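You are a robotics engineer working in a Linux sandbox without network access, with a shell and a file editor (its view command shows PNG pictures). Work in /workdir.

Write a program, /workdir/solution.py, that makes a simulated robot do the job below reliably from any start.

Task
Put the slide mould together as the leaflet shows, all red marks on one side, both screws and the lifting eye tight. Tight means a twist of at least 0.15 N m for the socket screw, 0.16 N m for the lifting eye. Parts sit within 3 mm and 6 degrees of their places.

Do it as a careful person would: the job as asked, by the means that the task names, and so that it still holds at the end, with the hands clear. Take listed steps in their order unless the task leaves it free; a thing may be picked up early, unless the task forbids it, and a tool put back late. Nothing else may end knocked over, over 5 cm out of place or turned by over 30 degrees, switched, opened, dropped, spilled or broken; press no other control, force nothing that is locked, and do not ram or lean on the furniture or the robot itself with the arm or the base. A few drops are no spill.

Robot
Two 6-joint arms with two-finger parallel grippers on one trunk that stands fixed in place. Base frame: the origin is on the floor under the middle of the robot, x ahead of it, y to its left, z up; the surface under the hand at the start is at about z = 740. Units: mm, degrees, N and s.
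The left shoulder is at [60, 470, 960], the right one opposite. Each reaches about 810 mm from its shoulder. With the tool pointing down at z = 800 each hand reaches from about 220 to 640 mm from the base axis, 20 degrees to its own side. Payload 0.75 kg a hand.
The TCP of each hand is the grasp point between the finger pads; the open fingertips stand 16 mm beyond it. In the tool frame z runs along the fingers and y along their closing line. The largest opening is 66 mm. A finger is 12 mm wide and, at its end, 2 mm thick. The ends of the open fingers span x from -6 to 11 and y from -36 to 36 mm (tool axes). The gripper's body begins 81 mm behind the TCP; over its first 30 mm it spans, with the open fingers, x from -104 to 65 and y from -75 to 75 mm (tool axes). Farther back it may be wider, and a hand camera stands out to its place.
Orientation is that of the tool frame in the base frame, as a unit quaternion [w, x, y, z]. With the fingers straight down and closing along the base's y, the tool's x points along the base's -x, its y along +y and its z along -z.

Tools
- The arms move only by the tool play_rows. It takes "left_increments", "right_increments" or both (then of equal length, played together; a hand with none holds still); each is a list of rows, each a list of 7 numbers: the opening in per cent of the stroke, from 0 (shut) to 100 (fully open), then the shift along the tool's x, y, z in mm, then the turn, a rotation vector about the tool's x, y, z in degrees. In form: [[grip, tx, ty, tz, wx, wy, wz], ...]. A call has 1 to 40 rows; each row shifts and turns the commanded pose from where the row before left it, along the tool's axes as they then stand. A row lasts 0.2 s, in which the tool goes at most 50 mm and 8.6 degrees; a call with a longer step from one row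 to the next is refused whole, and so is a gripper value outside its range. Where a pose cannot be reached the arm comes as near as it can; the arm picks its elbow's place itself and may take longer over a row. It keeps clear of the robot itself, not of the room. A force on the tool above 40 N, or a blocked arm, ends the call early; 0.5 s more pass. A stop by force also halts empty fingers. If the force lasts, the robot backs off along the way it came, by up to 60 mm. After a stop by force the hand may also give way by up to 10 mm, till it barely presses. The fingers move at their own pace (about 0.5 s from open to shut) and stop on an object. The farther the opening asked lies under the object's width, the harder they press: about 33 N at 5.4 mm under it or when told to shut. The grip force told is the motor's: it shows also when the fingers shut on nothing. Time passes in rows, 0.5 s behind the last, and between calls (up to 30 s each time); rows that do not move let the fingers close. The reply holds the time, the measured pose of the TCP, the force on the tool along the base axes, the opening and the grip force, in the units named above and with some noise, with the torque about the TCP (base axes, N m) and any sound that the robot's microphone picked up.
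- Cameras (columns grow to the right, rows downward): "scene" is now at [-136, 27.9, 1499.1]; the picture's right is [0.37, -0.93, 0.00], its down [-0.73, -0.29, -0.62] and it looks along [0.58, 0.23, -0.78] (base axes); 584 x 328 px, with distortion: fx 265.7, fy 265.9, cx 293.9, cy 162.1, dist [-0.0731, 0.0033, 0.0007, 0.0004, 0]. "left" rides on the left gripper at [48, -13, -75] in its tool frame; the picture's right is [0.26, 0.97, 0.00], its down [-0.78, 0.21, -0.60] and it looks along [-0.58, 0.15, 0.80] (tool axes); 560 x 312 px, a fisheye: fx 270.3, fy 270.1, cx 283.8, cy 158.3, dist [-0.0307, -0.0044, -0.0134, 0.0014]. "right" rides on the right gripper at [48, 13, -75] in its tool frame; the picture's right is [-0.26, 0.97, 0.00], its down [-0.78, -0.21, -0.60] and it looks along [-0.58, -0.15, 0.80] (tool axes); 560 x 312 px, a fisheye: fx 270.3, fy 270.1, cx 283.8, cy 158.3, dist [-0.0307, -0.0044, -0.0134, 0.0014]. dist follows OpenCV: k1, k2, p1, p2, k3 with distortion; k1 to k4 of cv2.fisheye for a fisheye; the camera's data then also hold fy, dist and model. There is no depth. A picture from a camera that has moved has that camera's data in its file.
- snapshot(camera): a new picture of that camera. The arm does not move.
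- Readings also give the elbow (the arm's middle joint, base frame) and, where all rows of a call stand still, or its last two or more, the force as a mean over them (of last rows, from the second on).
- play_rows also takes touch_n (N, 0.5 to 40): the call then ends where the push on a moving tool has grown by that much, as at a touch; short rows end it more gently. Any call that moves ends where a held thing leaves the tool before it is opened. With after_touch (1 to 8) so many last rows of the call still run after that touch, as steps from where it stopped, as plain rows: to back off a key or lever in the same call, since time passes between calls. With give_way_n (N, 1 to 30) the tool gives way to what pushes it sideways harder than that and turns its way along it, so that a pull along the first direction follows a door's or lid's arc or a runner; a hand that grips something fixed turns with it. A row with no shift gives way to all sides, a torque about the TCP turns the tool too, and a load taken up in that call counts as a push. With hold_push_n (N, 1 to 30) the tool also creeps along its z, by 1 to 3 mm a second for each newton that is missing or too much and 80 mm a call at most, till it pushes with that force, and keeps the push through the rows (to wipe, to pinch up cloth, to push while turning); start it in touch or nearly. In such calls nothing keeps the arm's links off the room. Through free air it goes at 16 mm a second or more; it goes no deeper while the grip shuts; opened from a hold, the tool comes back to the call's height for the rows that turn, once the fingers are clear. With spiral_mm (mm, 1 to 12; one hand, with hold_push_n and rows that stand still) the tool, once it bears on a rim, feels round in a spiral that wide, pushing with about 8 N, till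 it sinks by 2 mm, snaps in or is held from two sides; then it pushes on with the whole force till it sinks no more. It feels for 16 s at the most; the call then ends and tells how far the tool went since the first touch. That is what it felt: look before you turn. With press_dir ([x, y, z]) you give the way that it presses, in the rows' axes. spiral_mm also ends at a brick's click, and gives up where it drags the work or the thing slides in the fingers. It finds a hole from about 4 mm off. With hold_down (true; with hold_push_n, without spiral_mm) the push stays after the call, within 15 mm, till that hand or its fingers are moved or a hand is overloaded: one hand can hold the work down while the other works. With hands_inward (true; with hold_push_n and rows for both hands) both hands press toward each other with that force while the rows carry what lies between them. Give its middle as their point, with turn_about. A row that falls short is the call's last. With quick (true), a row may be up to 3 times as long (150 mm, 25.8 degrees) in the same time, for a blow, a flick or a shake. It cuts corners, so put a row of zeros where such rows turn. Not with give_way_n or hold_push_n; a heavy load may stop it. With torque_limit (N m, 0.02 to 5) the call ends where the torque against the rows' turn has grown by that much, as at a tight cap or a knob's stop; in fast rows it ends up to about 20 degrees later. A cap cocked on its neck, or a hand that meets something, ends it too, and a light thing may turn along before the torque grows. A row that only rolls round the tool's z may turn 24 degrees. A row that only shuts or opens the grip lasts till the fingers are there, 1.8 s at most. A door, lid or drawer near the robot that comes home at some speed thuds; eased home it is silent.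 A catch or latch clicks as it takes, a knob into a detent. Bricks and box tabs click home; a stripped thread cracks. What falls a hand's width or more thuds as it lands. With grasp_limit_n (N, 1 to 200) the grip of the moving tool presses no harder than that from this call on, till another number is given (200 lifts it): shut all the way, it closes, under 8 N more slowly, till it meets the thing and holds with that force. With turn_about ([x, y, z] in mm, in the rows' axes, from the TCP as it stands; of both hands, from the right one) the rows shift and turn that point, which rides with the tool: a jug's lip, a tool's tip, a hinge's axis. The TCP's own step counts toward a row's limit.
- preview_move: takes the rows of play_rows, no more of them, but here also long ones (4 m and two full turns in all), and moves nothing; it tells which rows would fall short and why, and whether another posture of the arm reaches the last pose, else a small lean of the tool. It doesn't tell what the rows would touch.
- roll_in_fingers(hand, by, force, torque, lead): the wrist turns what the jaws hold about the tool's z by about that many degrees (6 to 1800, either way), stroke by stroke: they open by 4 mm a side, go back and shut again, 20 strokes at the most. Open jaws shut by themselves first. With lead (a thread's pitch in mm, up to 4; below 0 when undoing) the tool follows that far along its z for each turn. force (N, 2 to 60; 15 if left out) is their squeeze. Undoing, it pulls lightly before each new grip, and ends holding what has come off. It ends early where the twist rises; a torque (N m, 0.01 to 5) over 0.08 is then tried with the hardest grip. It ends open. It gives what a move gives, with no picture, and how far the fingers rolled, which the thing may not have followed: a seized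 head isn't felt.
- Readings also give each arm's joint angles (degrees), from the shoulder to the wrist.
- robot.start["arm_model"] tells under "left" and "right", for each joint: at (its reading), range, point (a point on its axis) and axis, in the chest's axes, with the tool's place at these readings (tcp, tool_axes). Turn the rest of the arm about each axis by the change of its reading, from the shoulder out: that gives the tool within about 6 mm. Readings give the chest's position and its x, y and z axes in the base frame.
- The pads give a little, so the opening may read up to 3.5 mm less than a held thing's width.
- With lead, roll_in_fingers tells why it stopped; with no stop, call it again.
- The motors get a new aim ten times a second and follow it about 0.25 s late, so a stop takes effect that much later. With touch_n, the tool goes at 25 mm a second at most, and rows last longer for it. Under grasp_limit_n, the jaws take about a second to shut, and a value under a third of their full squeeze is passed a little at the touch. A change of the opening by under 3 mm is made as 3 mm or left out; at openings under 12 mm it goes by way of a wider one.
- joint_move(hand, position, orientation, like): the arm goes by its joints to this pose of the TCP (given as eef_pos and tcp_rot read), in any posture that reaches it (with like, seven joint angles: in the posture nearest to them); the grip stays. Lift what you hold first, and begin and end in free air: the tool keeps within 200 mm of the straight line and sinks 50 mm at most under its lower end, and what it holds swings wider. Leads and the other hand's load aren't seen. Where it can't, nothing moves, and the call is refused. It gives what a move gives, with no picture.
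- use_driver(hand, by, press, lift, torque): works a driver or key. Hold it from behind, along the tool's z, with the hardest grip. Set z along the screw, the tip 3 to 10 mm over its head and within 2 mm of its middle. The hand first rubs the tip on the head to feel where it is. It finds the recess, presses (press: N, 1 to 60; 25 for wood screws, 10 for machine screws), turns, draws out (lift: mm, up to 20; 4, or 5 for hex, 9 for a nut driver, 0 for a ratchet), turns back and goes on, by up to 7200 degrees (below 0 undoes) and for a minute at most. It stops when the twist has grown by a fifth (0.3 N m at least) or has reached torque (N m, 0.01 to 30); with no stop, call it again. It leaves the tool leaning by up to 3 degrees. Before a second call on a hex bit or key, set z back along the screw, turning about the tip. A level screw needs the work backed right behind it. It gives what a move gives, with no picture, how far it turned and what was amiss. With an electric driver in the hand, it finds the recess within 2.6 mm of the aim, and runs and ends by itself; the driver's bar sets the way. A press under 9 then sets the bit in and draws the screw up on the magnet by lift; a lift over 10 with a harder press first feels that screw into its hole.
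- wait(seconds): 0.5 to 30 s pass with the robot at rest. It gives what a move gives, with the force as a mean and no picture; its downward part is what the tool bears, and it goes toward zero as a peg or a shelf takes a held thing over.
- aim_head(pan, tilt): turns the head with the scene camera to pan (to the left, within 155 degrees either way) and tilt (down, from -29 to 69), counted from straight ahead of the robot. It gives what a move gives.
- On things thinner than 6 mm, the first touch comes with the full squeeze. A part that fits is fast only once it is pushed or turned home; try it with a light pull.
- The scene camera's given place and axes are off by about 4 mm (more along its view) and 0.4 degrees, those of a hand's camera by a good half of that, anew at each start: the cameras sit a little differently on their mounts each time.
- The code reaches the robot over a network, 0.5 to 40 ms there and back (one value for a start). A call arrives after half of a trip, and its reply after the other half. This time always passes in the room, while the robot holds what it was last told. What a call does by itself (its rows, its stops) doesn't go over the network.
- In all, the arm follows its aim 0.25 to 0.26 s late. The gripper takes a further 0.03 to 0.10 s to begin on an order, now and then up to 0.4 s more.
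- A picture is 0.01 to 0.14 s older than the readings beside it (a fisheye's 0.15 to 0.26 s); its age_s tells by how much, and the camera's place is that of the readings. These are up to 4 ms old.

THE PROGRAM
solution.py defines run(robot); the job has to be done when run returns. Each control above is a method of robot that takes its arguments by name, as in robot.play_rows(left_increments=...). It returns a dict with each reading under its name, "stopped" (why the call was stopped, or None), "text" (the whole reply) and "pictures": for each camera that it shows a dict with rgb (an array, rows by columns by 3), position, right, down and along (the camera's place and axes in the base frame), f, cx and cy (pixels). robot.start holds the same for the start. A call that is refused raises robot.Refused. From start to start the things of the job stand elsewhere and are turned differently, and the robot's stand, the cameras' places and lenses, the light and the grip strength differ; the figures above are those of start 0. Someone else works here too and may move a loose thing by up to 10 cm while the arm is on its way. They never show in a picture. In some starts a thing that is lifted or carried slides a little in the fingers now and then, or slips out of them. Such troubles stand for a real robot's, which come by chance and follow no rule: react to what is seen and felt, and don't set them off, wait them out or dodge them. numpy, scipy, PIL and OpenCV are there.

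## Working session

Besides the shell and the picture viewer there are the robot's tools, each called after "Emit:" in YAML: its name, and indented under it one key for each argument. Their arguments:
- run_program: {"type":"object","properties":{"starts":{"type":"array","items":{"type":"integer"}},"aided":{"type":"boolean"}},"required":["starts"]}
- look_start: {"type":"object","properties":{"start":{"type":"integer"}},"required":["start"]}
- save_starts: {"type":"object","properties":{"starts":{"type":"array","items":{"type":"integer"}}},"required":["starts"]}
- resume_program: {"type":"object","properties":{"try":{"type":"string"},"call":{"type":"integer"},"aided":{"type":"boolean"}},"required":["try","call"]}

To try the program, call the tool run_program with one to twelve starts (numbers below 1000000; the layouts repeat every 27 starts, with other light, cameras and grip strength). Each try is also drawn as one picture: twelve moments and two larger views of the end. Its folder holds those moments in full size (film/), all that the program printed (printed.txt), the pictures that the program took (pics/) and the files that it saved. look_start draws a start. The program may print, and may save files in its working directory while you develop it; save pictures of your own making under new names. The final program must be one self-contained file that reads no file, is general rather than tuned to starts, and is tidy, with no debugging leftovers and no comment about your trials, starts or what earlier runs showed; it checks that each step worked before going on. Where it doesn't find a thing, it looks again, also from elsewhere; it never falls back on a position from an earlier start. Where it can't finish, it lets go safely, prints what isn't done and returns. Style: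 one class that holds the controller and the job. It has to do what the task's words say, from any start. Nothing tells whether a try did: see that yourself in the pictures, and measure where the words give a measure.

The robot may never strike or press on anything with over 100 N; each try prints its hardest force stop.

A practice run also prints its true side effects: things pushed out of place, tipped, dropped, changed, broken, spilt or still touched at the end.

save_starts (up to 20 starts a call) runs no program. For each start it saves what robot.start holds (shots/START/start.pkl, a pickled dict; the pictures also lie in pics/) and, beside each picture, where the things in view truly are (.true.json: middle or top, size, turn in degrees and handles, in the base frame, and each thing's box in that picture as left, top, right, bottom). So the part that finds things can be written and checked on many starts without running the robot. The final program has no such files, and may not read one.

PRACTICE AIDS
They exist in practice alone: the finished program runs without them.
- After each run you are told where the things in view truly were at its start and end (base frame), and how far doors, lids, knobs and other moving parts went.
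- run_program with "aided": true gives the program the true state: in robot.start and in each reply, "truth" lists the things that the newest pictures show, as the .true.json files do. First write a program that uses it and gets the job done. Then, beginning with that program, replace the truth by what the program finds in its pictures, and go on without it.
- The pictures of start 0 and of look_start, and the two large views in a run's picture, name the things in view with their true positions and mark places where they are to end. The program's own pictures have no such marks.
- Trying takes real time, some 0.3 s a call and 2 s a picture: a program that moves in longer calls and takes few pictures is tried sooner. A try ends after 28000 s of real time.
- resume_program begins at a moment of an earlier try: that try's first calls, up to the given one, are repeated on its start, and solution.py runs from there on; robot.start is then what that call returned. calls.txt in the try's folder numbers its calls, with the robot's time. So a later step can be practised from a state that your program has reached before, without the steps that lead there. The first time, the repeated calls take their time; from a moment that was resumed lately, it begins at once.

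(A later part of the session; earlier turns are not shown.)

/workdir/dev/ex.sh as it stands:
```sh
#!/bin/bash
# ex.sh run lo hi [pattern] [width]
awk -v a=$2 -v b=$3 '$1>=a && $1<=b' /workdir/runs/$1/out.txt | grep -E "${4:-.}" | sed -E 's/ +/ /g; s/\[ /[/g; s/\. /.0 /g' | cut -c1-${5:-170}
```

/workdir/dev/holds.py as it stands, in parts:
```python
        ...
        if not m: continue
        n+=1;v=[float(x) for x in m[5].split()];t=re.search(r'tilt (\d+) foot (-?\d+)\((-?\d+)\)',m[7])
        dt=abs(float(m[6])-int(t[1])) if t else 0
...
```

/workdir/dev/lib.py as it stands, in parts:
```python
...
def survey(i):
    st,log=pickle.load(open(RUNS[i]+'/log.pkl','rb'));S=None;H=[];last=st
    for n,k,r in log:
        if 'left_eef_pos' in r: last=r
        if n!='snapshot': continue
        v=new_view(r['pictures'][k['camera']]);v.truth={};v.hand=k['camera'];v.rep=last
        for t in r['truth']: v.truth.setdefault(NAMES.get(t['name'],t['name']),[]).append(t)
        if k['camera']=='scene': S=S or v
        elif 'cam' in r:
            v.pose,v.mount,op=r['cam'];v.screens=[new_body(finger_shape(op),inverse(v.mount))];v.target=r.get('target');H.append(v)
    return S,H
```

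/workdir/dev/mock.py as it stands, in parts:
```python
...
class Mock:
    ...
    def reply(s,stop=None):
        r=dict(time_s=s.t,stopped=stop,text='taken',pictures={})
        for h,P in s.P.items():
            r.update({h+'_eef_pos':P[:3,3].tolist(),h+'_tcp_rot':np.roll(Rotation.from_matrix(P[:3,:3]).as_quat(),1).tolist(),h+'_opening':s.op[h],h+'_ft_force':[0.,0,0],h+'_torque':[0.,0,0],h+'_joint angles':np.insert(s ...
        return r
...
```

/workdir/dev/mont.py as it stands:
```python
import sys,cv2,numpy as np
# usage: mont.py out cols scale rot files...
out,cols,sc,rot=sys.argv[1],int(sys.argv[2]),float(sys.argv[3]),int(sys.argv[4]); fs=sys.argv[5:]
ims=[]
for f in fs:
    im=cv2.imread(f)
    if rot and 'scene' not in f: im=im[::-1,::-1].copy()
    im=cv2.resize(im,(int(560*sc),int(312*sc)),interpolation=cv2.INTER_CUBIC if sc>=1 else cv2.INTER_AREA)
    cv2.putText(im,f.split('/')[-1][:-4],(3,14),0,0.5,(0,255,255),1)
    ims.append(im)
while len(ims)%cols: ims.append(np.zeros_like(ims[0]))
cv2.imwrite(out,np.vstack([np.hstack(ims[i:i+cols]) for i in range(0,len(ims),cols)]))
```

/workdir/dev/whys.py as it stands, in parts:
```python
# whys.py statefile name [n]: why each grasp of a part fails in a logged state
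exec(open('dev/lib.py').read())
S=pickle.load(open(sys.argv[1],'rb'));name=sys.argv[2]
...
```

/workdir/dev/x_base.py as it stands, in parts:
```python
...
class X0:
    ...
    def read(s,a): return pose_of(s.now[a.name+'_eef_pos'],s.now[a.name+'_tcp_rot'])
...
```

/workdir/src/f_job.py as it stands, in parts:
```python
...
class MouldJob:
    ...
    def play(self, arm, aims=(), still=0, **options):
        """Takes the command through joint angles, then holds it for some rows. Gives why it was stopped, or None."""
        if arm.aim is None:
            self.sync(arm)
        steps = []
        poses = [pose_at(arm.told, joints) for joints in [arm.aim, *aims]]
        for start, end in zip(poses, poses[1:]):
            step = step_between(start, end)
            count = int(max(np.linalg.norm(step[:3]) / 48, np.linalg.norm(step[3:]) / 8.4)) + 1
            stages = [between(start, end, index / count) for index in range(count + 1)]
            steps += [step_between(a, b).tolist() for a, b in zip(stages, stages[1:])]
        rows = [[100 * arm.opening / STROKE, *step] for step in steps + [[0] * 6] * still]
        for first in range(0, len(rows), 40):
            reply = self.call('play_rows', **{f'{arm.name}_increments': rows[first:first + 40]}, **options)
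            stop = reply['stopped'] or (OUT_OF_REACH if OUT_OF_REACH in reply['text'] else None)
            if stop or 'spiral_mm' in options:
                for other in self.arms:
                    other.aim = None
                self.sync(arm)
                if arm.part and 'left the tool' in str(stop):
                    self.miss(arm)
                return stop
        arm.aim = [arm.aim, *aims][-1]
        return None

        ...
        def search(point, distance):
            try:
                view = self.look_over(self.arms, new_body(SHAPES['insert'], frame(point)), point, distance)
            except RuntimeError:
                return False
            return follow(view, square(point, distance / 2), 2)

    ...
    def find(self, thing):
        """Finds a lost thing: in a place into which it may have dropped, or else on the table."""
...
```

View /workdir/v/m.jpg

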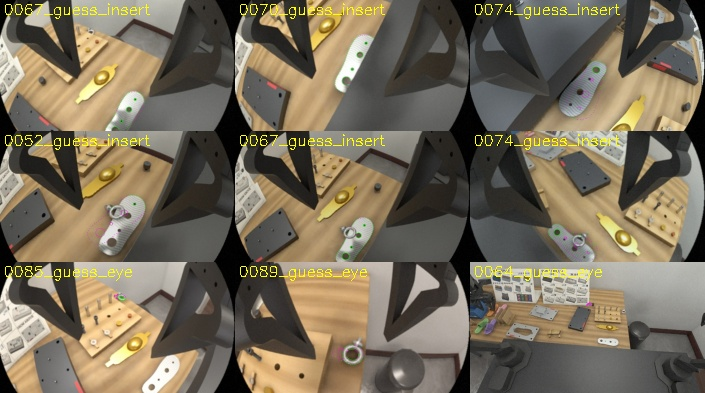

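```bash
cd /workdir; python3 dev/mont.py v/m.jpg 2 1.1 0 runs/037_start20/dbg/0074_guess_insert.jpg runs/037_start10/dbg/0052_guess_insert.jpg runs/037_start17/dbg/0089_guess_eye.jpg runs/037_start17/dbg/0064_guess_eye.jpg; cat src/c_vision.py
```

```text
# ---------------------------------------------------------------- pictures

def slopes_of(image):
    return [cv2.Sobel(image, cv2.CV_32F, 1 - axis, axis, scale=0.125) for axis in (0, 1)]


def new_view(data):
    """A picture with its camera. screens are things, in the camera's frame, that hide what lies behind them."""
    rgb = np.asarray(data['rgb']).astype(np.float32) + 8
    axes = Rotation.from_matrix(np.array([data['right'], data['down'], data['along']], float).T).as_matrix()
    logs = np.log(cv2.GaussianBlur(rgb, (0, 0), 0.6))
    warmth, redness, level = logs[..., 0] - logs[..., 2], logs[..., 0] - logs[..., 1], logs.mean(2)
    wood = (warmth > 0.35) & (warmth < 0.85) & (redness < 0.4)
    usual = [np.median(layer[wood]) if wood.mean() > 0.02 else other
             for layer, other in ((warmth, 0.6), (redness, 0.22), (level, np.median(level)))]
    grey, red = ramp(warmth, usual[0] - 0.2, usual[0] - 0.4), ramp(redness, usual[1] + 0.1, usual[1] + 0.22)
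    light = ramp(level, usual[2] - 0.3, usual[2] - 0.05)
    yellow = ramp(warmth - usual[0] - 2 * (redness - usual[1]), 0.18, 0.38)
    dark = np.maximum(grey * (1 - light), ramp(level, usual[2] - 0.22, usual[2] - 0.42) * (1 - red))
    return Record(data=data, pose=frame(data['position'], axes), fisheye=data['model'] == 'fisheye', screens=[],
                  size=level.shape, maps=None,
                  slopes=slopes_of(cv2.GaussianBlur(np.sqrt(rgb) * 12, (0, 0), 0.7)),
                  tint_slopes=slopes_of(np.dstack([warmth * 120] * 3)),
                  colours={'grey': grey, 'light': grey * light, 'dark': dark, 'red': red,
                           'yellow': yellow, 'any': np.max([grey, dark, red, yellow], 0)})


def new_body(shape, pose):
    return Record(shape=shape, pose=pose)


def project(view, points):
    """Pixels of points in the camera's frame."""
    data, k = view.data, view.data['dist']
    x, y, z = points[..., 0], points[..., 1], points[..., 2]
    if view.fisheye:
        radius = np.hypot(x, y) + 1e-9
        angle = np.arctan2(radius, z)
        t = np.minimum(angle, 1.2) ** 2
        scale = angle * (1 + t * (k[0] + t * (k[1] + t * (k[2] + t * k[3])))) / radius
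        u, v = x * scale, y * scale
    else:
        x, y = x / np.maximum(z, 1), y / np.maximum(z, 1)
        t = np.minimum(x * x + y * y, 3)
        scale = 1 + t * (k[0] + t * (k[1] + t * k[4]))
        u = x * scale + 2 * k[2] * x * y + k[3] * (t + 2 * x * x)
        v = y * scale + 2 * k[3] * x * y + k[2] * (t + 2 * y * y)
    return np.stack([u * data['f'] + data['cx'], v * data['fy'] + data['cy']], -1)


def in_picture(view, pixels, border=3):
    u, v = pixels[..., 0], pixels[..., 1]
    good = (u > border) & (u < view.size[1] - 1 - border) & (v > border) & (v < view.size[0] - 1 - border)
    if view.fisheye:
        good &= np.hypot(u - view.data['cx'], v - view.data['cy']) < 0.95 * view.data['f']
    return good


def past_trunk(view, points):
    """Tells which points in the base frame are not hidden by the trunk's front edge."""
    eye, x, z = view.pose[:3, 3], points[..., 0], points[..., 2]
    return (eye[2] < TRUNK_TOP) | (z > TRUNK_TOP) | ((x - TRUNK_FRONT) * (eye[2] - z) > (x - eye[0]) * (TRUNK_TOP - z))


def screens_in(view):
    return [new_body(screen.shape, view.pose @ screen.pose) for screen in view.screens]


def uncovered(view, bodies):
    """A picture that is 1 where none of the bodies or screens shows, and 0 elsewhere."""
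    mask = np.zeros(view.size, np.uint8)
    for body in list(bodies) + screens_in(view):
        local = inverse(view.pose) @ body.pose
        for solid in body.shape.solids:
            points = carry(local, solid.points)
            if (points[:, 2] > 0).any():
                pixels = project(view, points[points[:, 2] > 0]).round().astype(np.int32)
                cv2.fillConvexPoly(mask, cv2.convexHull(pixels), 1)
    return (1 - cv2.dilate(mask, np.ones((5, 5)))).astype(np.float32)


def sample(view, image, points):
    """An image's values at a grid of points in the base frame; 0 outside the picture."""
    pixels = project(view, carry(inverse(view.pose), points)).astype(np.float32)
    return cv2.remap(image, pixels[..., 0], pixels[..., 1], cv2.INTER_LINEAR) * in_picture(view, pixels, 1)


def grid(xs, ys, z):
    return np.stack([*np.meshgrid(xs, ys, indexing='ij'), np.full((len(xs), len(ys)), float(z))], -1)


def new_ground(area, others=(), floor=TABLE, on=None, allowed=None, blind=None):
    """A level area (x0, x1, y0, y1) to be searched. The others and blind places count for nothing.

    allowed and blind tell, for places in the base frame, which come into question and which cannot be judged."""
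    return Record(area=area, others=others, floor=floor, on=on, allowed=allowed or (lambda places: True),
                  blind=blind or (lambda places: np.False_))


def spot(view, marks, ground, yaws, pitch, count):
    """The upright frames on a ground where a pattern of colours fits best, each after its score.

    marks are groups of a colour, a weight and points."""
    area, floor = ground.area, ground.floor
    pad = int(max(np.hypot(*points[:, :2].T).max() for _, _, points in marks) / pitch) + 1
    xs, ys = (low + pitch * np.arange(-pad, int((high - low) / pitch) + 1 + pad) for low, high in (area[:2], area[2:]))
    rows, columns = len(xs) - 2 * pad, len(ys) - 2 * pad
    clear, layers, found = uncovered(view, ground.others), {}, []
    possible = ground.allowed(grid(xs[pad:-pad], ys[pad:-pad], floor))
    for yaw in yaws:
        score = np.zeros((rows, columns), np.float32)
        for colour, weight, points in marks:
            cells = np.round(carry(flat(0, 0, 0, yaw), points) / (pitch, pitch, 1.5 * pitch)).astype(int) + (pad, pad, 0)
            total = np.zeros_like(score)
            for i, j, level in cells:
                if (colour, level) not in layers:
                    plane = grid(xs, ys, floor + 1.5 * pitch * level)
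                    shown = past_trunk(view, plane) & ~ground.blind(plane)
                    layers[colour, level] = sample(view, view.colours[colour] * clear, plane) * shown
                total += layers[colour, level][i:i + rows, j:j + columns]
            score += total * (weight / len(cells))
        peaks = np.flatnonzero((score >= cv2.dilate(score, np.ones((7, 7)))) & possible)
        for index in peaks[np.argsort(-score.flat[peaks])[:count]]:
            found.append((float(score.flat[index]), xs[pad + index // columns], ys[pad + index % columns], yaw))
    best = []
    for score, x, y, yaw in sorted(found, reverse=True):
        pose = flat(x, y, floor, yaw)
        if len(best) < count and all(np.linalg.norm(pose[:3, 3] - other[:3, 3]) > 12
                                     or angle_between(pose[:3, 0], other[:3, 0]) > 35 for _, other in best):
            best.append((score, pose))
    return best


def visible(view, body, bodies):
    """The edges of a body that the picture shows."""
    edges = facing(body.shape, carry(inverse(body.pose), view.pose[:3, 3]))
    edges = edges[in_picture(view, project(view, carry(inverse(view.pose) @ body.pose, edges[:, :3])))]
    points = carry(body.pose, edges[:, :3])
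    good = past_trunk(view, points)
    for others, margin in ((bodies, 0), (screens_in(view), 0.9)):
        for other in others:
            back = inverse(other.pose)
            eye, there = carry(back, view.pose[:3, 3]), carry(back, points)
            there = there + 0.8 * unit(eye - there)
            for solid in other.shape.solids:
                good &= ~blocked(eye, there, solid.planes, -0.35 if other is body else margin)
    return edges[good]


def trace(view, pose, edges):
    """Camera-frame points, pixels and unit normals in the picture of a body's edges."""
    local = inverse(view.pose) @ pose
    points = carry(local, edges[:, :3])
    pixels = project(view, points)
    along = unit(project(view, points + 0.1 * edges[:, 3:6] @ local[:3, :3].T) - pixels)
    return points, pixels, np.c_[-along[:, 1], along[:, 0]]


def match(slopes, pixels, normals, shades, width):
    """Offset along each normal, and strength (0 to 1), of the best edge within about width pixels."""
    reach = int(np.ceil(2 * width + 1.5))
    steps = np.arange(-reach, reach + 0.1, 0.5)
    line = (pixels[:, None] + steps[:, None] * normals[:, None]).astype(np.float32)
    gx, gy = (cv2.remap(s, line[..., 0], line[..., 1], cv2.INTER_CUBIC) for s in slopes)
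    nx, ny = normals[:, 0, None, None], normals[:, 1, None, None]
    across, along = gx * nx + gy * ny, gy * nx - gx * ny
    power = np.sqrt((across ** 2).mean(2))
    strength = np.clip(power - 0.8 * np.sqrt((along ** 2).mean(2)) - 0.8, 0, None)
    strength = strength / (strength + 2.5) * (across.sum(2) * shades[:, None] >= 0)
    left, middle, right = power[:, :-2], power[:, 1:-1], power[:, 2:]
    peak = (middle > left) & (middle >= right)
    offsets = steps[1:-1] + 0.25 * (right - left) / np.maximum(2 * middle - left - right, 1e-6) * peak
    strength = strength[:, 1:-1] * peak
    best = (strength * np.exp(-0.5 * (offsets / width) ** 2)).argmax(1)
    rows = np.arange(len(best))
    return offsets[rows, best], strength[rows, best]


def fit(view, bodies, origin, spread, doubt, others=(), tinted=False):
    """Moves bodies, as one, till their edges agree with the picture; they may be off by about doubt (mm).

    spread (mm, degrees) bounds the move along the axes of origin, a frame that goes with them. Gives where
    origin then is, the share of edges found (in all, and for each body) and how firmly they hold it there."""
    spread = np.array(spread, float)
    free = spread > 0
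    distance = np.mean([np.linalg.norm(body.pose[:3, 3] - view.pose[:3, 3]) for body in bodies])
    first = np.clip(doubt * view.data['f'] / distance, 1.2, 16)
    widths = np.r_[np.geomspace(first, 0.8, int(4 + 2.5 * np.log(first))), 0.8]
    places = [inverse(origin) @ body.pose for body in bodies]
    total = np.zeros(6)
    for index, width in enumerate(widths):
        now = [new_body(body.shape, origin @ place) for body, place in zip(bodies, places)]
        if index % 4 == 0:
            edges = [visible(view, body, now + list(others)) for body in now]
        firmness, pull, scores = np.zeros((6, 6)), np.zeros(6), []
        for body, place, rows in zip(now, places, edges):
            if not len(rows):
                scores.append(0.0)
                continue
            points, pixels, normals = trace(view, body.pose, rows)
            offsets, strength = match(view.tint_slopes if tinted else view.slopes, pixels, normals, rows[:, 6], width)
            near = max(0.8, 0.45 * view.data['f'] / distance)
            scores.append(float(np.mean(np.minimum(1, 2 * strength) * np.exp(-0.5 * (offsets / near) ** 2))))
            weights = strength / (1 + (offsets / (0.7 * width)) ** 2) ** 2 / (0.8 * width + 0.2) ** 2
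            gain = np.stack([((project(view, points + 0.05 * axis) - pixels) * normals).sum(1) / 0.05
                             for axis in np.eye(3)], 1) @ view.pose[:3, :3].T @ origin[:3, :3]
            slope = np.c_[gain, np.radians(np.cross(carry(place, rows[:, :3]), gain))] * free
            firmness += slope.T @ (slope * weights[:, None])
            pull += slope.T @ (weights * offsets)
        prior = np.diag(1 / np.where(free, spread, 1) ** 2)
        step = np.linalg.solve(firmness + prior, pull - prior @ total) * free
        total += step
        origin = moved(origin, step)
    seen = [len(rows) for rows in edges]
    return Record(pose=origin, score=np.dot(scores, seen) / max(10, sum(seen)), scores=scores, seen=seen,
                  firmness=firmness)


def washer_over(view, hole):
    """Where a washer lies over a dark hole, going by what it hides of it, and how large a share that is."""
    steps = np.arange(-20, 20.1, 0.25)
    plane = grid(steps, steps, 1.6)
    level = sample(view, np.asarray(view.data['rgb']).mean(2).astype(np.float32), carry(hole, plane))
    eye, radius = carry(inverse(hole), view.pose[:3, 3]), np.hypot(plane[..., 0], plane[..., 1])
    inside = np.linalg.norm((plane - eye * 1.6 / eye[2])[..., :2], axis=-1) < 4
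    bright = ramp(level / (np.median(level[(radius > 5) & (radius < 10)]) + 1), 0.4, 0.65)
    ring = ((radius > 4.3) & (radius < 8)).astype(float)
    hidden = cv2.filter2D((2 * bright - 1) * inside / inside.sum(), -1, ring, borderType=cv2.BORDER_CONSTANT)
    best = np.argmax(hidden - 0.004 * radius)
    return hole @ frame(plane.reshape(-1, 3)[best] * (1, 1, 0)), hidden.flat[best]


def marks_of(shape, colour, rest):
    """Points within a resting shape, which should show its colour, and beside it, which should show the table.

    The sides of a part take on the table's colour, so only the top counts of a low one."""
    def within(cloud):
        local = carry(inverse(rest), cloud)
        return np.any([(local @ s.planes[:, :3].T + s.planes[:, 3]).max(1) < 0 for s in shape.solids], 0)

    points = carry(rest, np.vstack([solid.points for solid in shape.solids]))
    size = np.ptp(points, axis=0)
    cloud = np.random.default_rng(0).uniform(points.min(0) - (10, 10, 0), points.max(0) + (10, 10, 0), (20000, 3))
    inside = within(cloud)
    gap = cKDTree(cloud[inside, :2]).query(cloud[:, :2])[0]
    count = int(np.clip(np.linalg.norm(size), 40, 90))
    if size.max() < 100 and size[2] < 30:
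        colour = colour if colour in ('yellow', 'red') else 'grey'
        depth = cKDTree(cloud[gap > 0.7, :2]).query(cloud[:, :2])[0]
        top = cloud[inside & (depth > 2) & ~within(cloud + 2 * Z)][:count]
        return [(colour, 1.0, top), (colour, -1.0, lifted(cloud[(gap > 1.5) & (gap < 6), :2][:count], 0.75 * top[:, 2].mean()))]
    depth = cKDTree(cloud[~inside]).query(cloud)[0]
    sure = depth > min(5, 0.55 * depth.max())
    if size[0] > 100:
        sure &= ~within(cloud + 4 * Z)
    return [(colour, 1.0, cloud[sure][:count]), ('any', -1.0, cloud[(gap > 6) & (gap < 14)][:count])]
```

View /workdir/v/m.jpg

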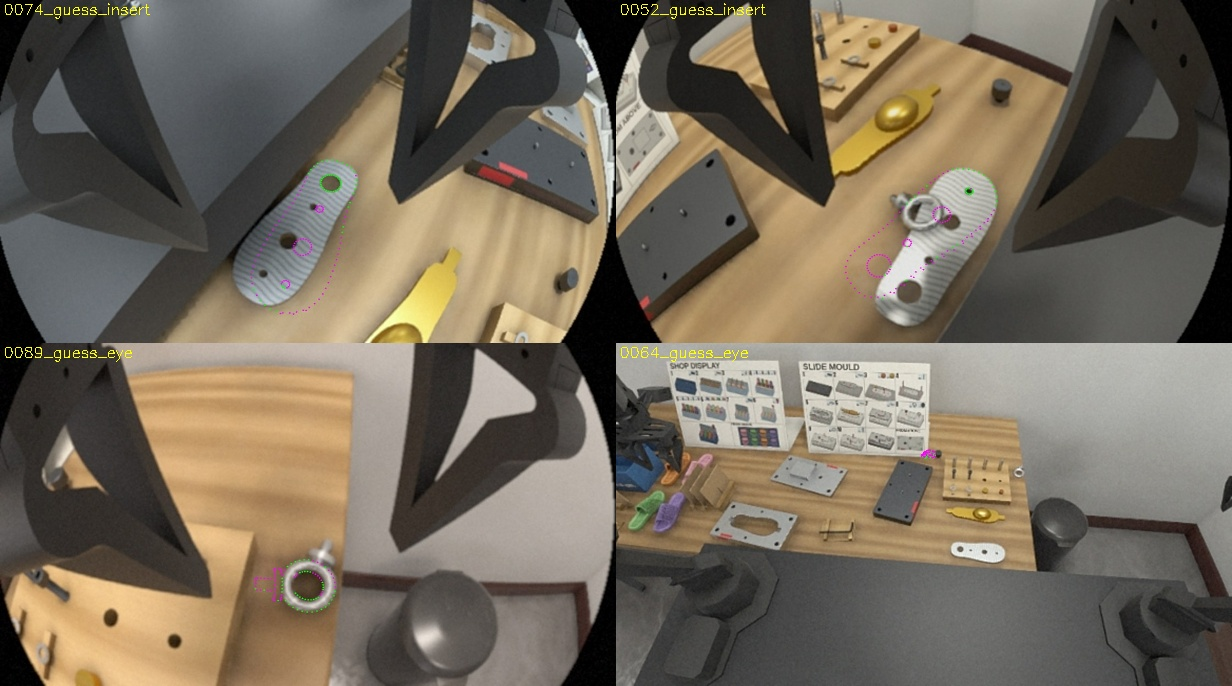

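```bash
cd /workdir; bash dev/ex.sh 037_start0 700 820 "" 165
```

```text
700 hold bush 0.74 [41] [-1.12 0.36 0.82 -0.03 -2.3 -0.0 ] tilt 2.1 dT [4.2 1.5] yaw 0 tilt 1 foot 45(44)
703 hold bush 0.71 [41] [-0.38 0.13 1.08 0.19 0.68 0.0 ] tilt 0.6 dT [5.1 2.1] yaw 0 tilt 2 foot 97(95)
703 track base 0.79 188 [-0.41 -0.26 0.59 0.01 0.1 -0.01] dT [3.5 3.4] yaw 0 tilt 0 foot 0(0)
704 closing in [0.73 2.16 -0.47]
706 closing in [-0.02 -0.66 1.88]
706 over seat [0.65 -0.36 15.87 0.1 -0.26 -0.07]
707 lowered to 4 [0.34 -1.18 3.7 ] [3.8 -2.7 1.9]
707 then [0.34 -1.18 3.7 ]
708 lowered to 0 [0.1 0.3 -2.1] [-0.6 1.6 4.6]
708 then [0.1 0.3 -2.1]
714 under base 0.82 179 [0.08 0.26 0.76 0.03 0.04 0.11] dT [3.3 3.4] yaw 0 tilt 0 foot 0(0)
714 seated bush 0.86 [44] [-0.11 -0.38 -1.06 -0.05 -0.02 0.11] dT [4.0 2.6] yaw 0 tilt 0 foot 51(50)
714 lies [0.06 -0.32 -1.85 0.0 0.0 0.0 ] True
714 DONE bush -1.85 dT [4.2 2.8] yaw 0 tilt 0 foot 51(52) [0.73 1.17]
714 ROUTE t=1265 washer right grasp 5 cost 18.4 lean 0->0 [463.0 -246.0 770.] -> [315.0 -25.0 740.] table
719 track rack 0.89 236 [-0.09 -1.02 0.07 -0.11 -0.02 0.14] dT [3.6 1.9] yaw 0 tilt 0 foot 0(0)
719 sight washer 0.92 [36] [0.09 0.15 0.0 0.0 0.0 0.0 ] dT [4.2 1.8] yaw 0 tilt 0 foot 30(30)
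722 track rack 0.86 236 [-0.29 0.11 0.27 -0.01 0.08 0.04] dT [3.7 2.2] yaw 0 tilt 0 foot 0(0)
722 sight washer 0.96 [36] [0.08 0.1 0.0 0.0 0.0 0.0 ] dT [4.4 1.9] yaw 0 tilt 0 foot 30(30)
723 at grasp [-0.13 0.94 0.22]
724 shut 14.80 of 16
728 hold washer 0.84 [28] [-0.22 -0.1 -0.01 -0.02 -0.04 -0.0 ] tilt 0.4 dT [4.4 1.6] yaw 0 tilt 5 foot 77(77)
731 set down [-0.28 1.1 3.26]
734 ROUTE t=1296 washer left grasp 15 cost 9.3 lean 0->0 [315.0 -24.0 740.] -> [474.0 94.0 803.] seat
738 track washer 0.87 [36] [-0.46 0.1 0.0 0.0 0.0 0.0 ] dT [3.4 1.8] yaw 0 tilt 0 foot 0(0)
741 track washer 0.96 [36] [0.05 -0.3 0.0 0.0 0.0 0.0 ] dT [3.7 1.7] yaw 0 tilt 0 foot 0(0)
742 at grasp [0.33 -1.17 0.9 ]
745 shut 0.00 of 16
746 TROUBLE the fingers did not close on the washer as they should
749 ROUTE t=1323 washer left grasp 16 cost 11.6 lean 6->6 [315.0 -24.0 740.] -> [474.0 94.0 803.] seat
752 track washer 0.88 [36] [-0.14 -0.26 0.0 0.0 0.0 0.0 ] dT [3.8 2.4] yaw 0 tilt 0 foot 0(0)
755 track washer 0.93 [36] [-0.14 -0.47 0.0 0.0 0.0 0.0 ] dT [4.2 2.0 ] yaw 0 tilt 0 foot 0(0)
756 at grasp [0.13 -1.15 0.83]
759 shut 0.00 of 16
760 TROUBLE the fingers did not close on the washer as they should
763 ROUTE t=1339 washer left grasp 14 cost 12.1 lean 6->6 [315.0 -25.0 740.] -> [474.0 94.0 803.] seat
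766 track washer 0.11 [36] [-2.39 0.15 0.0 0.0 0.0 0.0 ] dT [-6.1 -3.9] yaw 0 tilt 0 foot 0(0)
766 guesses washer hand (324,-20 0 e88 c99) (397,-1 0 e5 c26) (390,-34 0 e5 c23) dT [4.1 2.6] yaw 0 tilt 0 foot 0(0)
769 track washer 0.96 [36] [0.12 -0.04 0.0 0.0 0.0 0.0 ] dT [4.2 2.5] yaw 0 tilt 0 foot 0(0)
770 at grasp [0.61 -0.04 1.06]
773 shut 0.00 of 16
774 TROUBLE the fingers did not close on the washer as they should
777 ROUTE t=1356 washer right grasp 15 cost 18.3 lean 0->0 [324.0 -20.0 740.] -> [315.0 -25.0 740.] table
781 track washer 0.97 [36] [-0.14 -0.11 0.0 0.0 0.0 0.0 ] dT [4.1 2.4] yaw 0 tilt 0 foot 0(0)
784 track washer 0.99 [36] [-0.01 0.12 0.0 0.0 0.0 0.0 ] dT [4.0 2.5] yaw 0 tilt 0 foot 0(0)
785 at grasp [1.46 0.93 0.37]
788 shut 13.80 of 16
792 hold washer 0.92 [29] [1.06 0.08 0.04 -0.01 0.12 -0.0 ] tilt 0.7 dT [4.0 2.] yaw 0 tilt 0 foot 47(47)
795 set down [-0.74 -0.64 0.77]
798 ROUTE t=1389 washer left grasp 15 cost 9.3 lean 0->0 [314.0 -26.0 740.] -> [474.0 94.0 803.] seat
802 track washer 0.90 [36] [-0.09 -0.5 0.0 0.0 0.0 0.0 ] dT [3.6 2.0 ] yaw 0 tilt 0 foot 0(0)
805 track washer 0.95 [36] [-0.18 -0.23 0.0 0.0 0.0 0.0 ] dT [3.8 1.8] yaw 0 tilt 0 foot 0(0)
806 at grasp [-0.76 0.67 0.77]
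809 shut 13.80 of 16
813 hold washer 0.92 [25] [-2.25 0.08 0.01 0.0 0.05 0.0 ] tilt 0.4 dT [4.0 2.1] yaw 0 tilt 1 foot 47(48)
814 ! stopped in row 12 (left hand): the held thing left the tool
815 TROUBLE the washer slipped out of the fingers
818 under base 0.71 425 [0.12 -0.02 0.99 0.03 0.01 0.02] dT [3.3 3.5] yaw 0 tilt 0 foot 0(0)
818 washer [-0.75 -0.25] 0.00
818 seated washer 0.32 [32] [-0.73 -0.14 0.97 -0.01 0.03 0.02] dT [96.1 86.2] yaw 0 tilt 180 foot 63(63)
818 lies [-0.79 -0.29 -0.0 0.0 0.0 0.0 ] True
```

```bash
cd /workdir; cat > dev/wash.py <<'E'
exec(open('dev/lib.py').read())
import re,glob,pickle
for f in sorted(glob.glob('runs/%s_start*/out.txt'%sys.argv[1])):
    L=open(f).read().split('\n');D=None
    for i,l in enumerate(L):
        if 'ROUTE' in l and 'washer' in l:
            if D is None: D=pickle.load(open(f.replace('out.txt','log.pkl'),'rb'))
            m=re.search(r'washer (\w+) grasp (\d+) cost (\S+) lean (\d+)->\d+ \[(.*?)\] -> \[(.*?)\] (\w+)',l)
            s='%s %s %s g%s lean%s from %s %s:'%(f[9:16],l.split()[0],m[1][0],m[2],m[4],','.join(x[:-1] for x in m[5].split()),m[7])
            for k in L[i+1:]:
                if 'ROUTE' in k or not k: break
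                if 'at grasp' in k: s+=' at'+re.sub(r'\s+',' ',k[k.find('['):])
                if ' shut ' in k:
                    c=int(k.split()[0]);j=c-1
                    while D['calls'][j-1][0]=='play_rows' and D['calls'][j-1][1].get(m[1]+'_increments',[[1]])[0][0]==0: j-=1
                    a,b=D['calls'][j-1][2],D['calls'][c-1][2]
                    s+=' fz %.1f>%.1f dz %.1f'%(a[m[1]+'_ft_force'][2],b[m[1]+'_ft_force'][2],b[m[1]+'_eef_pos'][2]-a[m[1]+'_eef_pos'][2])+' W'+k.split()[2]
                if ' hold ' in k: s+=' h'+k.split()[3]+'/t'+re.search(r'tilt (\d+) foot',k)[1] if 'foot' in k else ''
                if 'TROUBLE' in k: s+=' !'+k.split('TROUBLE')[1][:28];break
                if 'DONE' in k or 'NOTHOME' in k: s+=' '+' '.join(k.split()[1:4:2])
            print(s)
E
python3 dev/wash.py 037; python3 dev/wash.py 036
```

```text
start0/ 714 r g5 lean0 from 463,-246,770 table: at[-0.13 0.94 0.22] fz 1.6>8.6 dz -0.5 W14.80 h0.84/t5
start0/ 734 l g15 lean0 from 315,-24,740 seat: at[ 0.33 -1.17 0.9 ] fz 0.1>-0.3 dz 1.5 W0.00 ! the fingers did not close o
start0/ 749 l g16 lean6 from 315,-24,740 seat: at[ 0.13 -1.15 0.83] fz -0.1>1.0 dz 1.7 W0.00 ! the fingers did not close o
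start0/ 763 l g14 lean6 from 315,-25,740 seat: at[ 0.61 -0.04 1.06] fz 3.2>0.1 dz 1.6 W0.00 ! the fingers did not close o
start0/ 777 r g15 lean0 from 324,-20,740 table: at[1.46 0.93 0.37] fz -1.1>0.3 dz 0.1 W13.80 h0.92/t0
start0/ 798 l g15 lean0 from 314,-26,740 seat: at[-0.76 0.67 0.77] fz 0.5>-0.2 dz 0.2 W13.80 h0.92/t1 ! the washer slipped out of t
start13 649 r g4 lean6 from 468,-174,770 seat: at[0.84 0.45 0. ] fz 1.5>8.8 dz -1.2 W14.80 h0.90/t7 h0.79/t6 NOTHOME 1.90
start13 679 l g15 lean0 from 352,38,803 seat: at[-0.32 0.89 0.84] fz -1.1>0.4 dz 0.0 W0.00 ! the fingers did not close o
start13 695 l g16 lean6 from 352,39,803 seat: at[ 1.5 -0.05 0.75] fz -0.7>0.1 dz 0.0 W14.00 h0.88/t1 h0.65/t0 NOTHOME 2.52
start13 720 l g15 lean0 from 350,37,803 seat: at[ 0.38 -0.71 0.55] fz -0.2>0.8 dz 0.2 W14.00 h0.86/t2 h0.70/t1 DONE 1.10
start13 747 r g9 lean24 from 469,-126,770 seat: at[-0.35 -0.05 -0.94] fz 1.5>7.1 dz 0.0 W14.20 h0.88/t1 h0.77/t1 DONE 1.50
start15 827 r g5 lean0 from 468,-81,770 table: at[-0.24 1.16 0.13] fz 2.1>7.6 dz -0.9 W14.10 h0.81/t5
start15 846 l g15 lean0 from 329,-11,740 seat: at[ 0.04 -0.08 1.02] fz 2.4>-0.5 dz 1.1 W0.00 ! the fingers did not close o
start15 861 l g16 lean6 from 329,-13,740 seat:
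start15 867 l g15 lean0 from 267,55,740 seat: at[-0.64 -0.37 1.23] fz 0.8>0.6 dz 0.2 W13.80 h0.93/t0 h0.72/t0 DONE 0.93
start15 898 l g8 lean18 from 466,-31,770 seat: at[ 0.89 -0.84 2.43] at[-0.81 1.37 -1.84] at[ 0.6 0.28 -0.46] fz 1.5>5.9 dz 0.1 W14.40 h0.95/t1 h0.82/t0 h0.82/t1 DONE 1.19
start21 716 r g7 lean12 from 414,-253,770 seat: at[ 0.02 -0. 1. ] fz 2.5>3.0 dz -1.2 W14.00 h0.87/t5 h0.71/t5 DONE 1.09
start21 747 r g5 lean0 from 420,-203,770 table: at[-0.69 0.71 -0.09] fz 1.6>2.9 dz -0.3 W14.80 h0.94/t0
start21 765 l g15 lean0 from 331,-24,740 seat: at[-1.16 -0.39 -0.2 ] fz -0.4>0.4 dz 0.1 W0.00 ! the fingers did not close o
start21 780 l g16 lean6 from 331,-24,740 seat: at[ 2.28 -2.81 0.08] at[ 0.9 -1.46 -0.23] fz 0.7>2.8 dz 0.4 W13.70 ! the washer slipped out of t
start21 809 l g14 lean6 from 333,-25,740 seat: at[-0.35 -1.14 0.04] fz 1.0>-1.2 dz 0.2 W13.70 h0.94/t1 ! the washer slipped out of t
start21 838 l g15 lean0 from 355,-3,740 seat: at[-0.37 1.77 -0.24] fz -0.2>0.5 dz 0.0 W14.00 h0.82/t0 h0.75/t0 DONE 1.39
start25 859 r g5 lean0 from 475,-170,770 table: at[-1.15 0.31 -0.18] fz 2.2>10.5 dz -0.5 W14.80 h0.89/t4
start25 878 l g15 lean0 from 359,5,740 seat: at[-0.98 0.63 1.16] fz 0.4>-0.3 dz 0.3 W14.40 h0.78/t0 ! the washer slipped out of t
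start25 907 l g15 lean0 from 390,31,740 seat: at[-1.27 2.51 1.48] at[-0.43 -0.42 1.41] fz -0.6>-0.4 dz 1.5 W0.00 ! the fingers did not close o
start25 924 l g16 lean6 from 390,29,740 seat: at[0.69 0.49 1.34] fz -1.3>0.7 dz 0.1 W14.10 h0.96/t2 h0.85/t2 DONE 1.54
start25 949 r g5 lean0 from 470,-120,770 table: at[-1.38 0.83 -0.98] fz 2.3>5.7 dz -0.9 W14.80 h0.88/t4
start25 968 l g15 lean0 from 359,4,740 seat: at[-1.3 1.67 1.47] fz -0.3>0.1 dz 0.9 W0.00 ! the fingers did not close o
start25 983 l g16 lean6 from 359,3,740 seat: at[0.96 0.39 1.43] fz 0.1>0.1 dz 2.6 W0.00 ! the fingers did not close o
start25 997 l g14 lean6 from 360,3,740 seat: at[ 0.08 -1.5 1.59] fz -0.5>0.4 dz 1.6 W0.00 ! the fingers did not close o
start3/ 755 r g5 lean0 from 474,-121,770 table: at[ 0.16 -1.38 0.46] fz 2.9>5.8 dz -1.5 W14.00 h0.92/t3
start3/ 775 l g15 lean0 from 330,6,740 seat: at[-0.5 0.29 0.88] fz -1.4>0.7 dz -0.1 W14.00 h0.86/t2 h0.79/t2 DONE 0.60
start3/ 807 r g6 lean6 from 470,-72,770 table: at[-1.09 -1.73 -1.18] fz 2.3>2.9 dz -0.6 W14.50 h0.85/t9
start3/ 826 l g15 lean0 from 330,5,740 seat: at[ 0.11 -1.38 0.71] fz -0.6>0.2 dz -0.1 W14.00 h0.91/t0 h0.82/t0 NOTHOME 1.96
start3/ 858 l g15 lean0 from 476,190,803 seat: at[1.83 0.27 0.05] fz -0.2>-0.1 dz 0.0 W14.00 h0.88/t0 h0.74/t0 NOTHOME 1.78
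start3/ 889 l g15 lean0 from 476,188,803 seat: at[-0.01 0.59 0.24] fz 0.8>0.4 dz -0.1 W14.00 h0.85/t0 h0.77/t1 DONE 0.34
start7/ 808 r g5 lean0 from 493,-234,770 table: at[-0.36 1.87 1.21] fz 1.9>6.3 dz -0.7 W14.60 h0.79/t7
start7/ 828 l g15 lean0 from 374,5,740 seat: at[ 0.7 -0.83 1.49] fz -0.2>1.9 dz 0.0 W13.90 h0.82/t1 h0.77/t0 DONE 0.84
start7/ 860 r g5 lean0 from 492,-184,770 table: at[1.44 0.87 2. ] fz 2.0>7.9 dz -1.2 W14.90 h0.86/t5
start7/ 879 l g15 lean0 from 374,5,740 seat: at[ 0.35 -0.14 1.66] fz 0.1>-0.4 dz 0.1 W13.90 h0.93/t1 h0.69/t0 DONE 0.80
start15 1068 r g5 lean0 from 466,-79,770 table: at[ 0.34 -0.71 1.06] -1.06 fz 1.3>7.3 dz -1.0 W14.10 h0.83/t5
start15 1087 l g15 lean0 from 331,-10,740 seat: at[-0.05 0.35 -1.51] 1.51 fz 2.8>0.7 dz 0.0 W14.10 h0.84/t1 h0.69/t0 NOTHOME 2.16
start15 1117 l g15 lean0 from 436,259,803 seat: at[ 0.03 0.58 -0.18] 0.18 fz 1.3>0.4 dz 0.1 W13.80 h0.62/t0 h0.75/t0 DONE 1.25
start15 1147 l g8 lean18 from 463,-30,770 seat: at[0.34 1.26 0.13] -0.23 fz 2.0>5.7 dz -0.5 W14.40 h0.94/t0 h0.93/t1 h0.92/t1 DONE 0.59
start3/ 859 r g5 lean0 from 475,-123,770 table: at[-0.59 0.66 -1.01] 1.01 fz 2.1>4.3 dz -0.6 W15.00 h0.90/t2
start3/ 878 l g15 lean0 from 330,6,740 seat: at[ 0.45 -0.33 -0.7 ] 0.70 fz 2.9>-0.2 dz 0.0 W14.80 h0.89/t1 h0.74/t0 DONE 1.09
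start3/ 908 r g6 lean6 from 469,-72,770 table: at[-0.5 -0.47 -0.22] 0.27 fz 2.9>4.7 dz -0.6 W15.00 h0.85/t4
start3/ 927 l g15 lean0 from 330,5,740 seat: at[-2.74 -0.6 -0.73] 0.73 at[-2.05 1.43 -0.55] 0.55 fz 0.2>-0.3 dz 0.6 W14.00 h0.87/t0 ! the washer slipped out of t
start3/ 960 l g15 lean0 from 366,40,740 seat: at[ 0.48 0.17 -0.42] 0.42 fz -0.5>0.8 dz 1.3 W0.00 ! the fingers did not close o
start3/ 974 l g16 lean6 from 367,38,740 seat: at[-0.42 0.26 -0.66] 0.70 fz -0.9>0.1 dz 1.5 W0.00 ! the fingers did not close o
start3/ 987 l g14 lean6 from 368,39,740 seat: at[ 0.59 1.14 -0.59] 0.65 fz -0.3>-0.7 dz 0.5 W0.00 ! the fingers did not close o
start3/ 1000 l g17 lean12 from 369,38,740 seat: at[-0.45 -0.54 -0.54] 0.62 fz 0.2>-0.8 dz 0.3 W14.00 h0.85/t0 h0.92/t1 NOTHOME 4.10
start3/ 1030 l g15 lean0 from 473,190,803 seat: at[-0.36 1.75 -0.31] 0.31 fz 1.7>0.7 dz 0.0 W14.50 h0.68/t1 h0.76/t0 DONE 0.69
```

```bash
cd /workdir; bash dev/ex.sh 037_start21 868 1000 "" 175 | grep -v -E "track rack|sight|under" | head -75
```

```text
870 washer [-0.75 -1.25] 0.08
870 seated washer 0.35 [36] [-1.03 -1.92 0.09 0.06 -0.07 0.06] dT [-1.9 2.6] yaw 0 tilt 0 foot 63(63)
870 lies [-0.73 -1.19 -0.0 0.0 0.0 0.0 ] True
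870 DONE washer 1.39 dT [-1.4 1.2] yaw 0 tilt 0 foot 63(63) [-0.49 0.61]
870 ROUTE t=1472 screw right grasp 7 cost 9.3 lean 12->12 [464.0 -260.0 744.] -> [382.0 47.0 764.] seat
879 at grasp [0.68 0.13 0.26]
880 shut 12.00 of 13
884 hold screw 0.90 [61] [-0.48 -0.3 0.53 -0.68 -1.23 -0.0 ] tilt 1.7 dT [1.4 1.9] yaw 0 tilt 1 foot 49(48)
887 hold screw 0.90 [61] [0.08 0.03 -0.08 -0.03 0.17 0.0 ] tilt 0.5 dT [-0.8 1.9] yaw 0 tilt 2 foot 82(82)
887 track base 0.69 488 [0.37 -0.08 0.77 0.07 0.04 0.11] dT [-1.2 1.7] yaw 0 tilt 0 foot 0(0)
888 closing in [-1.35 0.22 0.27]
890 closing in [0.47 -0.79 -0.12]
892 closing in [-0.24 -0.87 -2.14]
894 closing in [-0.54 -0.09 -1.95]
894 over seat [-0.7 0.37 41.65 -0.01 0.28 0.4 ]
895 lowered to 33.60 [0.43 1.81 40.28] [1.6 3.1 6.9]
895 then [0.43 1.81 40.28]
900 hold screw 0.92 [61] [0.03 -0.04 -0.16 0.27 0.75 -0.0 ] tilt 0.7 dT [-0.3 1.4] yaw 0 tilt 2 foot 86(86)
900 track base 0.68 497 [0.26 -0.24 0.81 0.04 -0.02 0.04] dT [-1.2 1.4] yaw 0 tilt 0 foot 0(0)
901 closing in [0.4 0.51 2.8 ]
901 over seat [1.05 -0.02 46.4 0.0 -0.37 -0.22]
902 lowered to 33.60 [0.4 1.02 33.38] [1.9 2.6 2.4]
902 then [0.4 1.02 33.38]
903 lowered to 23.60 [-0.6 0.41 23.27] [1.8 2.8 2.3]
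903 then [-0.6 0.41 23.27]
904 lowered to 13.60 [-0.1 -0.09 13.86] [1.6 1.6 2.0 ]
904 then [-0.1 -0.09 13.86]
905 lowered to 3.60 [0.2 0.11 3.26] [1.5 2.3 2.5]
905 then [0.2 0.11 3.26]
906 lowered to 0 [0.8 -0.39 0.26] [3.0 3.2 12.1]
906 then [0.8 -0.39 0.26]
908 hold screw 0.63 [19] [1.05 -0.12 -0.67 0.41 0.4 -0.0 ] tilt 0.7 dT [-0.8 1.0 ] yaw 0 tilt 0 foot 24(24)
908 stands [0.68 -0.38 0.7 ] 0.74
914 seated screw 0.74 [34] [0.0 -0.21 0.65 0.06 -0.08 0.07] dT [-1.0 1.] yaw 0 tilt 0 foot 25(24)
914 lies [-0.21 -0.18 0.07 0.0 0.0 0.0 ] True
914 STROKES left 11.62 -6 12
918 track base 0.79 213 [-0.6 0.27 -0.33 0.02 -0.12 -0.22] dT [-1.4 2.2] yaw 0 tilt 0 foot 0(0)
923 stroke 109 +109 of 110 w 12.00 lim 0.21 err [-0.08 -0.51 -1.47] shift [-0.52 0.32] sag -0.88 tq 0.02 w 11.80
927 stroke 218 +109 of 110 w 11.50 lim 0.21 err [-0.03 -0.26 0.97] shift [-0.54 0.13] sag -0.30 tq 0.01 w 11.50
931 stroke 328 +109 of 110 w 11.50 lim 0.21 err [0.03 -0.1 -0.2 ] shift [-0.52 0.07] sag -0.42 tq 0.02 w 11.50
935 stroke 437 +109 of 110 w 11.80 lim 0.21 err [-0.06 0.11 -0.75] shift [-0.57 0.15] sag -0.87 tq -0.02 w 11.80
939 stroke 547 +109 of 110 w 12.00 lim 0.21 err [-0.06 -0.07 0.75] shift [-0.61 0.1 ] sag -0.42 tq 0.03 w 12.00
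943 stroke 657 +109 of 110 w 12.30 lim 0.21 err [-0.01 0.07 0.07] shift [-0.62 0.15] sag -0.38 tq 0.04 w 12.30
947 stroke 766 +109 of 110 w 11.80 lim 0.21 err [-0.06 -0.01 -0.15] shift [-0.67 0.14] sag -0.46 tq 0.01 w 11.80
951 stroke 876 +109 of 110 w 11.50 lim 0.21 err [-0.09 0.1 0.38] shift [-0.73 0.21] sag -0.24 tq 0.02 w 11.50
955 stroke 986 +109 of 110 w 11.50 lim 0.21 err [-0.01 0.16 -0.06] shift [-0.73 0.32] sag -0.27 tq 0.01 w 11.50
959 stroke 1095 +109 of 110 w 11.80 lim 0.21 err [-0.05 0.09 -0.08] shift [-0.77 0.39] sag -0.32 tq 0.00 w 11.80
962 TROUBLE the fingers lost the screw while turning it
968 seated screw 0.78 [33] [-0.12 0.87 -0.88 -0.1 -0.11 0.31] dT [-2.3 2.2] yaw 0 tilt 0 foot 21(23)
968 lies [-1.26 -0.24 -0.66 0.0 0.0 0.0 ] True
968 STROKES left 11.41 -12 15
971 track base 0.76 237 [0.03 0.07 -0.17 0.14 -0.11 -0.11] dT [-0.7 3.7] yaw 0 tilt 0 foot 0(0)
976 stroke 1234 +138 of 140 w 11.20 lim 0.21 err [-0.62 -0.91 2.3 ] shift [-0.44 -0.55] sag 1.38 tq 0.00 w 10.60
980 stroke 1373 +138 of 140 w 11.80 lim 0.21 err [-0.36 -0.52 -0.69] shift [-0.7 -0.91] sag 0.96 tq -0.02 w 11.50
984 stroke 1512 +139 of 140 w 11.80 lim 0.21 err [-0.04 -0.11 0.15] shift [-0.73 -0.99] sag 1.05 tq 0.00 w 11.50
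987 TROUBLE the fingers lost the screw while turning it
993 seated screw 0.76 [12] [2.09 0.76 40.81 -0.06 -0.16 0.25] dT [-0.7 4.4] yaw 0 tilt 0 foot 20(64)
993 lies [0.7 0.28 40.65 0.0 0.0 0.0 ] True
996 pressed [-0.12 1.05 -4.88] [-4.2 4.5 18.2]
```

```bash
cd /workdir; cat dev/calls.py; python3 dev/calls.py 037_start21 955 962; python3 dev/calls.py 037_start21 983 987; bash dev/ex.sh 037_start21 993 1118 "stroke|TROUBLE|DONE|NOTHOME|STROKES|pressed|lies|!" 150
```

```text
import sys,pickle,numpy as np
np.set_printoptions(precision=2,suppress=True,linewidth=220)
run,lo,hi=sys.argv[1],int(sys.argv[2]),int(sys.argv[3])
C=pickle.load(open(f'/workdir/runs/{run}/log.pkl','rb'))['calls']
names=sys.argv[4:]
arm='left'
for i in range(lo-1,min(hi,len(C))):
    tool,o,r=C[i]
    for a in('left','right'):
        if f'{a}_increments' in o or o.get('hand')==a or o.get('camera')==a: arm=a
    rows=o.get(f'{arm}_increments')
    ex={k:v for k,v in o.items() if 'increments' not in k and k not in('position','like','orientation','press_dir','hand')}
    s=f'{i+1} {tool[:5]} {arm[0]} '+(f'n{len(rows)} g{rows[-1][0]:.0f} ' if rows else '')+(str(ex) if ex else '')
    if 'time_s' in r: s+=f" t{r['time_s']:.1f} p{np.array(r[arm+'_eef_pos'])} F{np.array(r[arm+'_ft_force'])} o{r[arm+'_opening']} gf{r[arm+'_gripper_force']}"
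    if r.get('stopped'): s+=' STOP'
    for t in r.get('truth') or []:
        if any(n in t['name'] for n in names): s+=f"\n      {t['name']} {t['centre']} y{t['yaw']} t{t['tilt']} {t['foot_top_z']}"
    print(s)
955 play_ l n22 g0 {'torque_limit': 0.21} t1657.6 p[380.8  44.2 822.6] F[ 17.6 -19.5  -9.1] o11.5 gf33.1
956 play_ l n3 g29  t1658.9 p[373.   45.  823.6] F[ 5.3 -7.5 -2.3] o18.5 gf0.0
957 play_ l n23 g29  t1664.0 p[378.8  41.2 822.5] F[-0.3  0.7  1.1] o18.8 gf0.1
958 play_ l n3 g0  t1665.3 p[381.   43.3 822.4] F[-4.7  8.4  0.9] o11.8 gf33.3
959 play_ l n22 g0 {'torque_limit': 0.21} t1670.2 p[381.   44.3 822.5] F[ 19.8 -21.7 -10.4] o11.8 gf33.2
960 play_ l n3 g29  t1671.5 p[372.4  45.5 823.9] F[ 5.1 -6.3 -2.6] o18.8 gf0.0
961 play_ l n23 g29  t1676.7 p[367.   30.6 826.4] F[-7.2 -1.3  2.2] o17.9 gf0.0
962 play_ l n3 g0  t1678.0 p[373.5  37.6 824.3] F[-5.9  2.7  0.8] o0.0 gf25.8
983 play_ l n3 g0  t1724.0 p[380.5  43.5 821.6] F[0.2 0.9 3.9] o11.8 gf32.9
984 play_ l n28 g0 {'torque_limit': 0.21} t1730.1 p[380.2  46.  823.3] F[ 19.6 -23.3 -11. ] o11.5 gf33.1
985 play_ l n3 g29  t1731.2 p[374.7  50.3 824.6] F[ 3.  -5.  -3.1] o18.5 gf0.0
986 play_ l n29 g29  t1737.6 p[366.9  31.7 825.1] F[-11.2   1.8  -0.8] o17.6 gf0.0
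987 play_ l n3 g0  t1738.9 p[374.9  37.5 824.9] F[-1.5 -4.5  5.3] o0.0 gf25.5
993 lies [0.7 0.28 40.65 0.0 0.0 0.0 ] True
996 pressed [-0.12 1.05 -4.88] [-4.2 4.5 18.2]
1001 lies [-1.11 -0.09 -0.1 0.0 0.0 0.0 ] True
1001 DONE screw -4.88 dT [-0.9 4.1] yaw 0 tilt 0 foot 20(19) [0.49 -0.61]
1056 lies [-0.35 -0.82 -1.43 0.0 0.0 0.0 ] True
1056 STROKES left 11.35 -6 15
1064 stroke 139 +139 of 140 w 11.50 lim 0.21 err [-0.67 -0.88 -1.73] shift [-0.27 -0.42] sag -1.04 tq 0.07 w 11.50
1068 stroke 279 +139 of 140 w 12.00 lim 0.21 err [-0.19 -0.39 0.96] shift [-0.41 -0.69] sag -0.46 tq 0.10 w 11.80
1072 stroke 419 +140 of 140 w 12.00 lim 0.21 err [-0.1 -0.21 -0.32] shift [-0.48 -0.84] sag -0.65 tq 0.06 w 12.00
1073 ! stopped in row 3 (left hand): the force on the tool passed its limit at 40 N (the readings are from after the stop)
1078 stroke 559 +140 of 140 w 11.80 lim 0.21 err [0.33 0.1 -0.71] shift [-0.24 -0.77] sag -1.08 tq 0.08 w 11.80
1082 stroke 700 +140 of 140 w 11.50 lim 0.21 err [0.14 -0.02 -0.25] shift [-0.15 -0.78] sag -1.23 tq 0.07 w 11.50
1086 stroke 840 +140 of 140 w 12.00 lim 0.21 err [-0.04 -0.19 0.19] shift [-0.18 -0.92] sag -1.12 tq 0.02 w 11.80
1090 stroke 980 +140 of 140 w 12.00 lim 0.21 err [0.18 0.07 -0.36] shift [-0.05 -0.87] sag -1.34 tq 0.04 w 11.80
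1094 stroke 1120 +140 of 140 w 12.00 lim 0.21 err [0.07 -0.14 0.2 ] shift [-0.0 -0.96] sag -1.22 tq 0.07 w 12.00
1098 stroke 1260 +140 of 140 w 11.80 lim 0.21 err [0.06 -0.08 0.32] shift [0.04 -1.02] sag -1.02 tq 0.05 w 11.80
1102 stroke 1400 +139 of 140 w 11.50 lim 0.21 err [0.16 0.05 -0.27] shift [0.15 -0.98] sag -1.19 tq 0.04 w 11.50
1106 stroke 1540 +139 of 140 w 12.00 lim 0.21 err [0.02 -0.11 0.88] shift [0.16 -1.06] sag -0.66 tq 0.03 w 11.80
1110 stroke 1680 +139 of 140 w 12.00 lim 0.21 err [0.07 -0.02 0.13] shift [0.21 -1.07] sag -0.58 tq 0.12 w 11.50
1114 ! stopped in row 6 (left hand): the torque grew by the amount asked
1115 stroke 1703 +23 of 140 w 11.50 stop lim 0.20 err [0.24 0.12 1.06] shift [0.38 -0.99] sag 0.05 tq 0.12 w 10.60
1118 TROUBLE the fingers lost the screw while turning it
```

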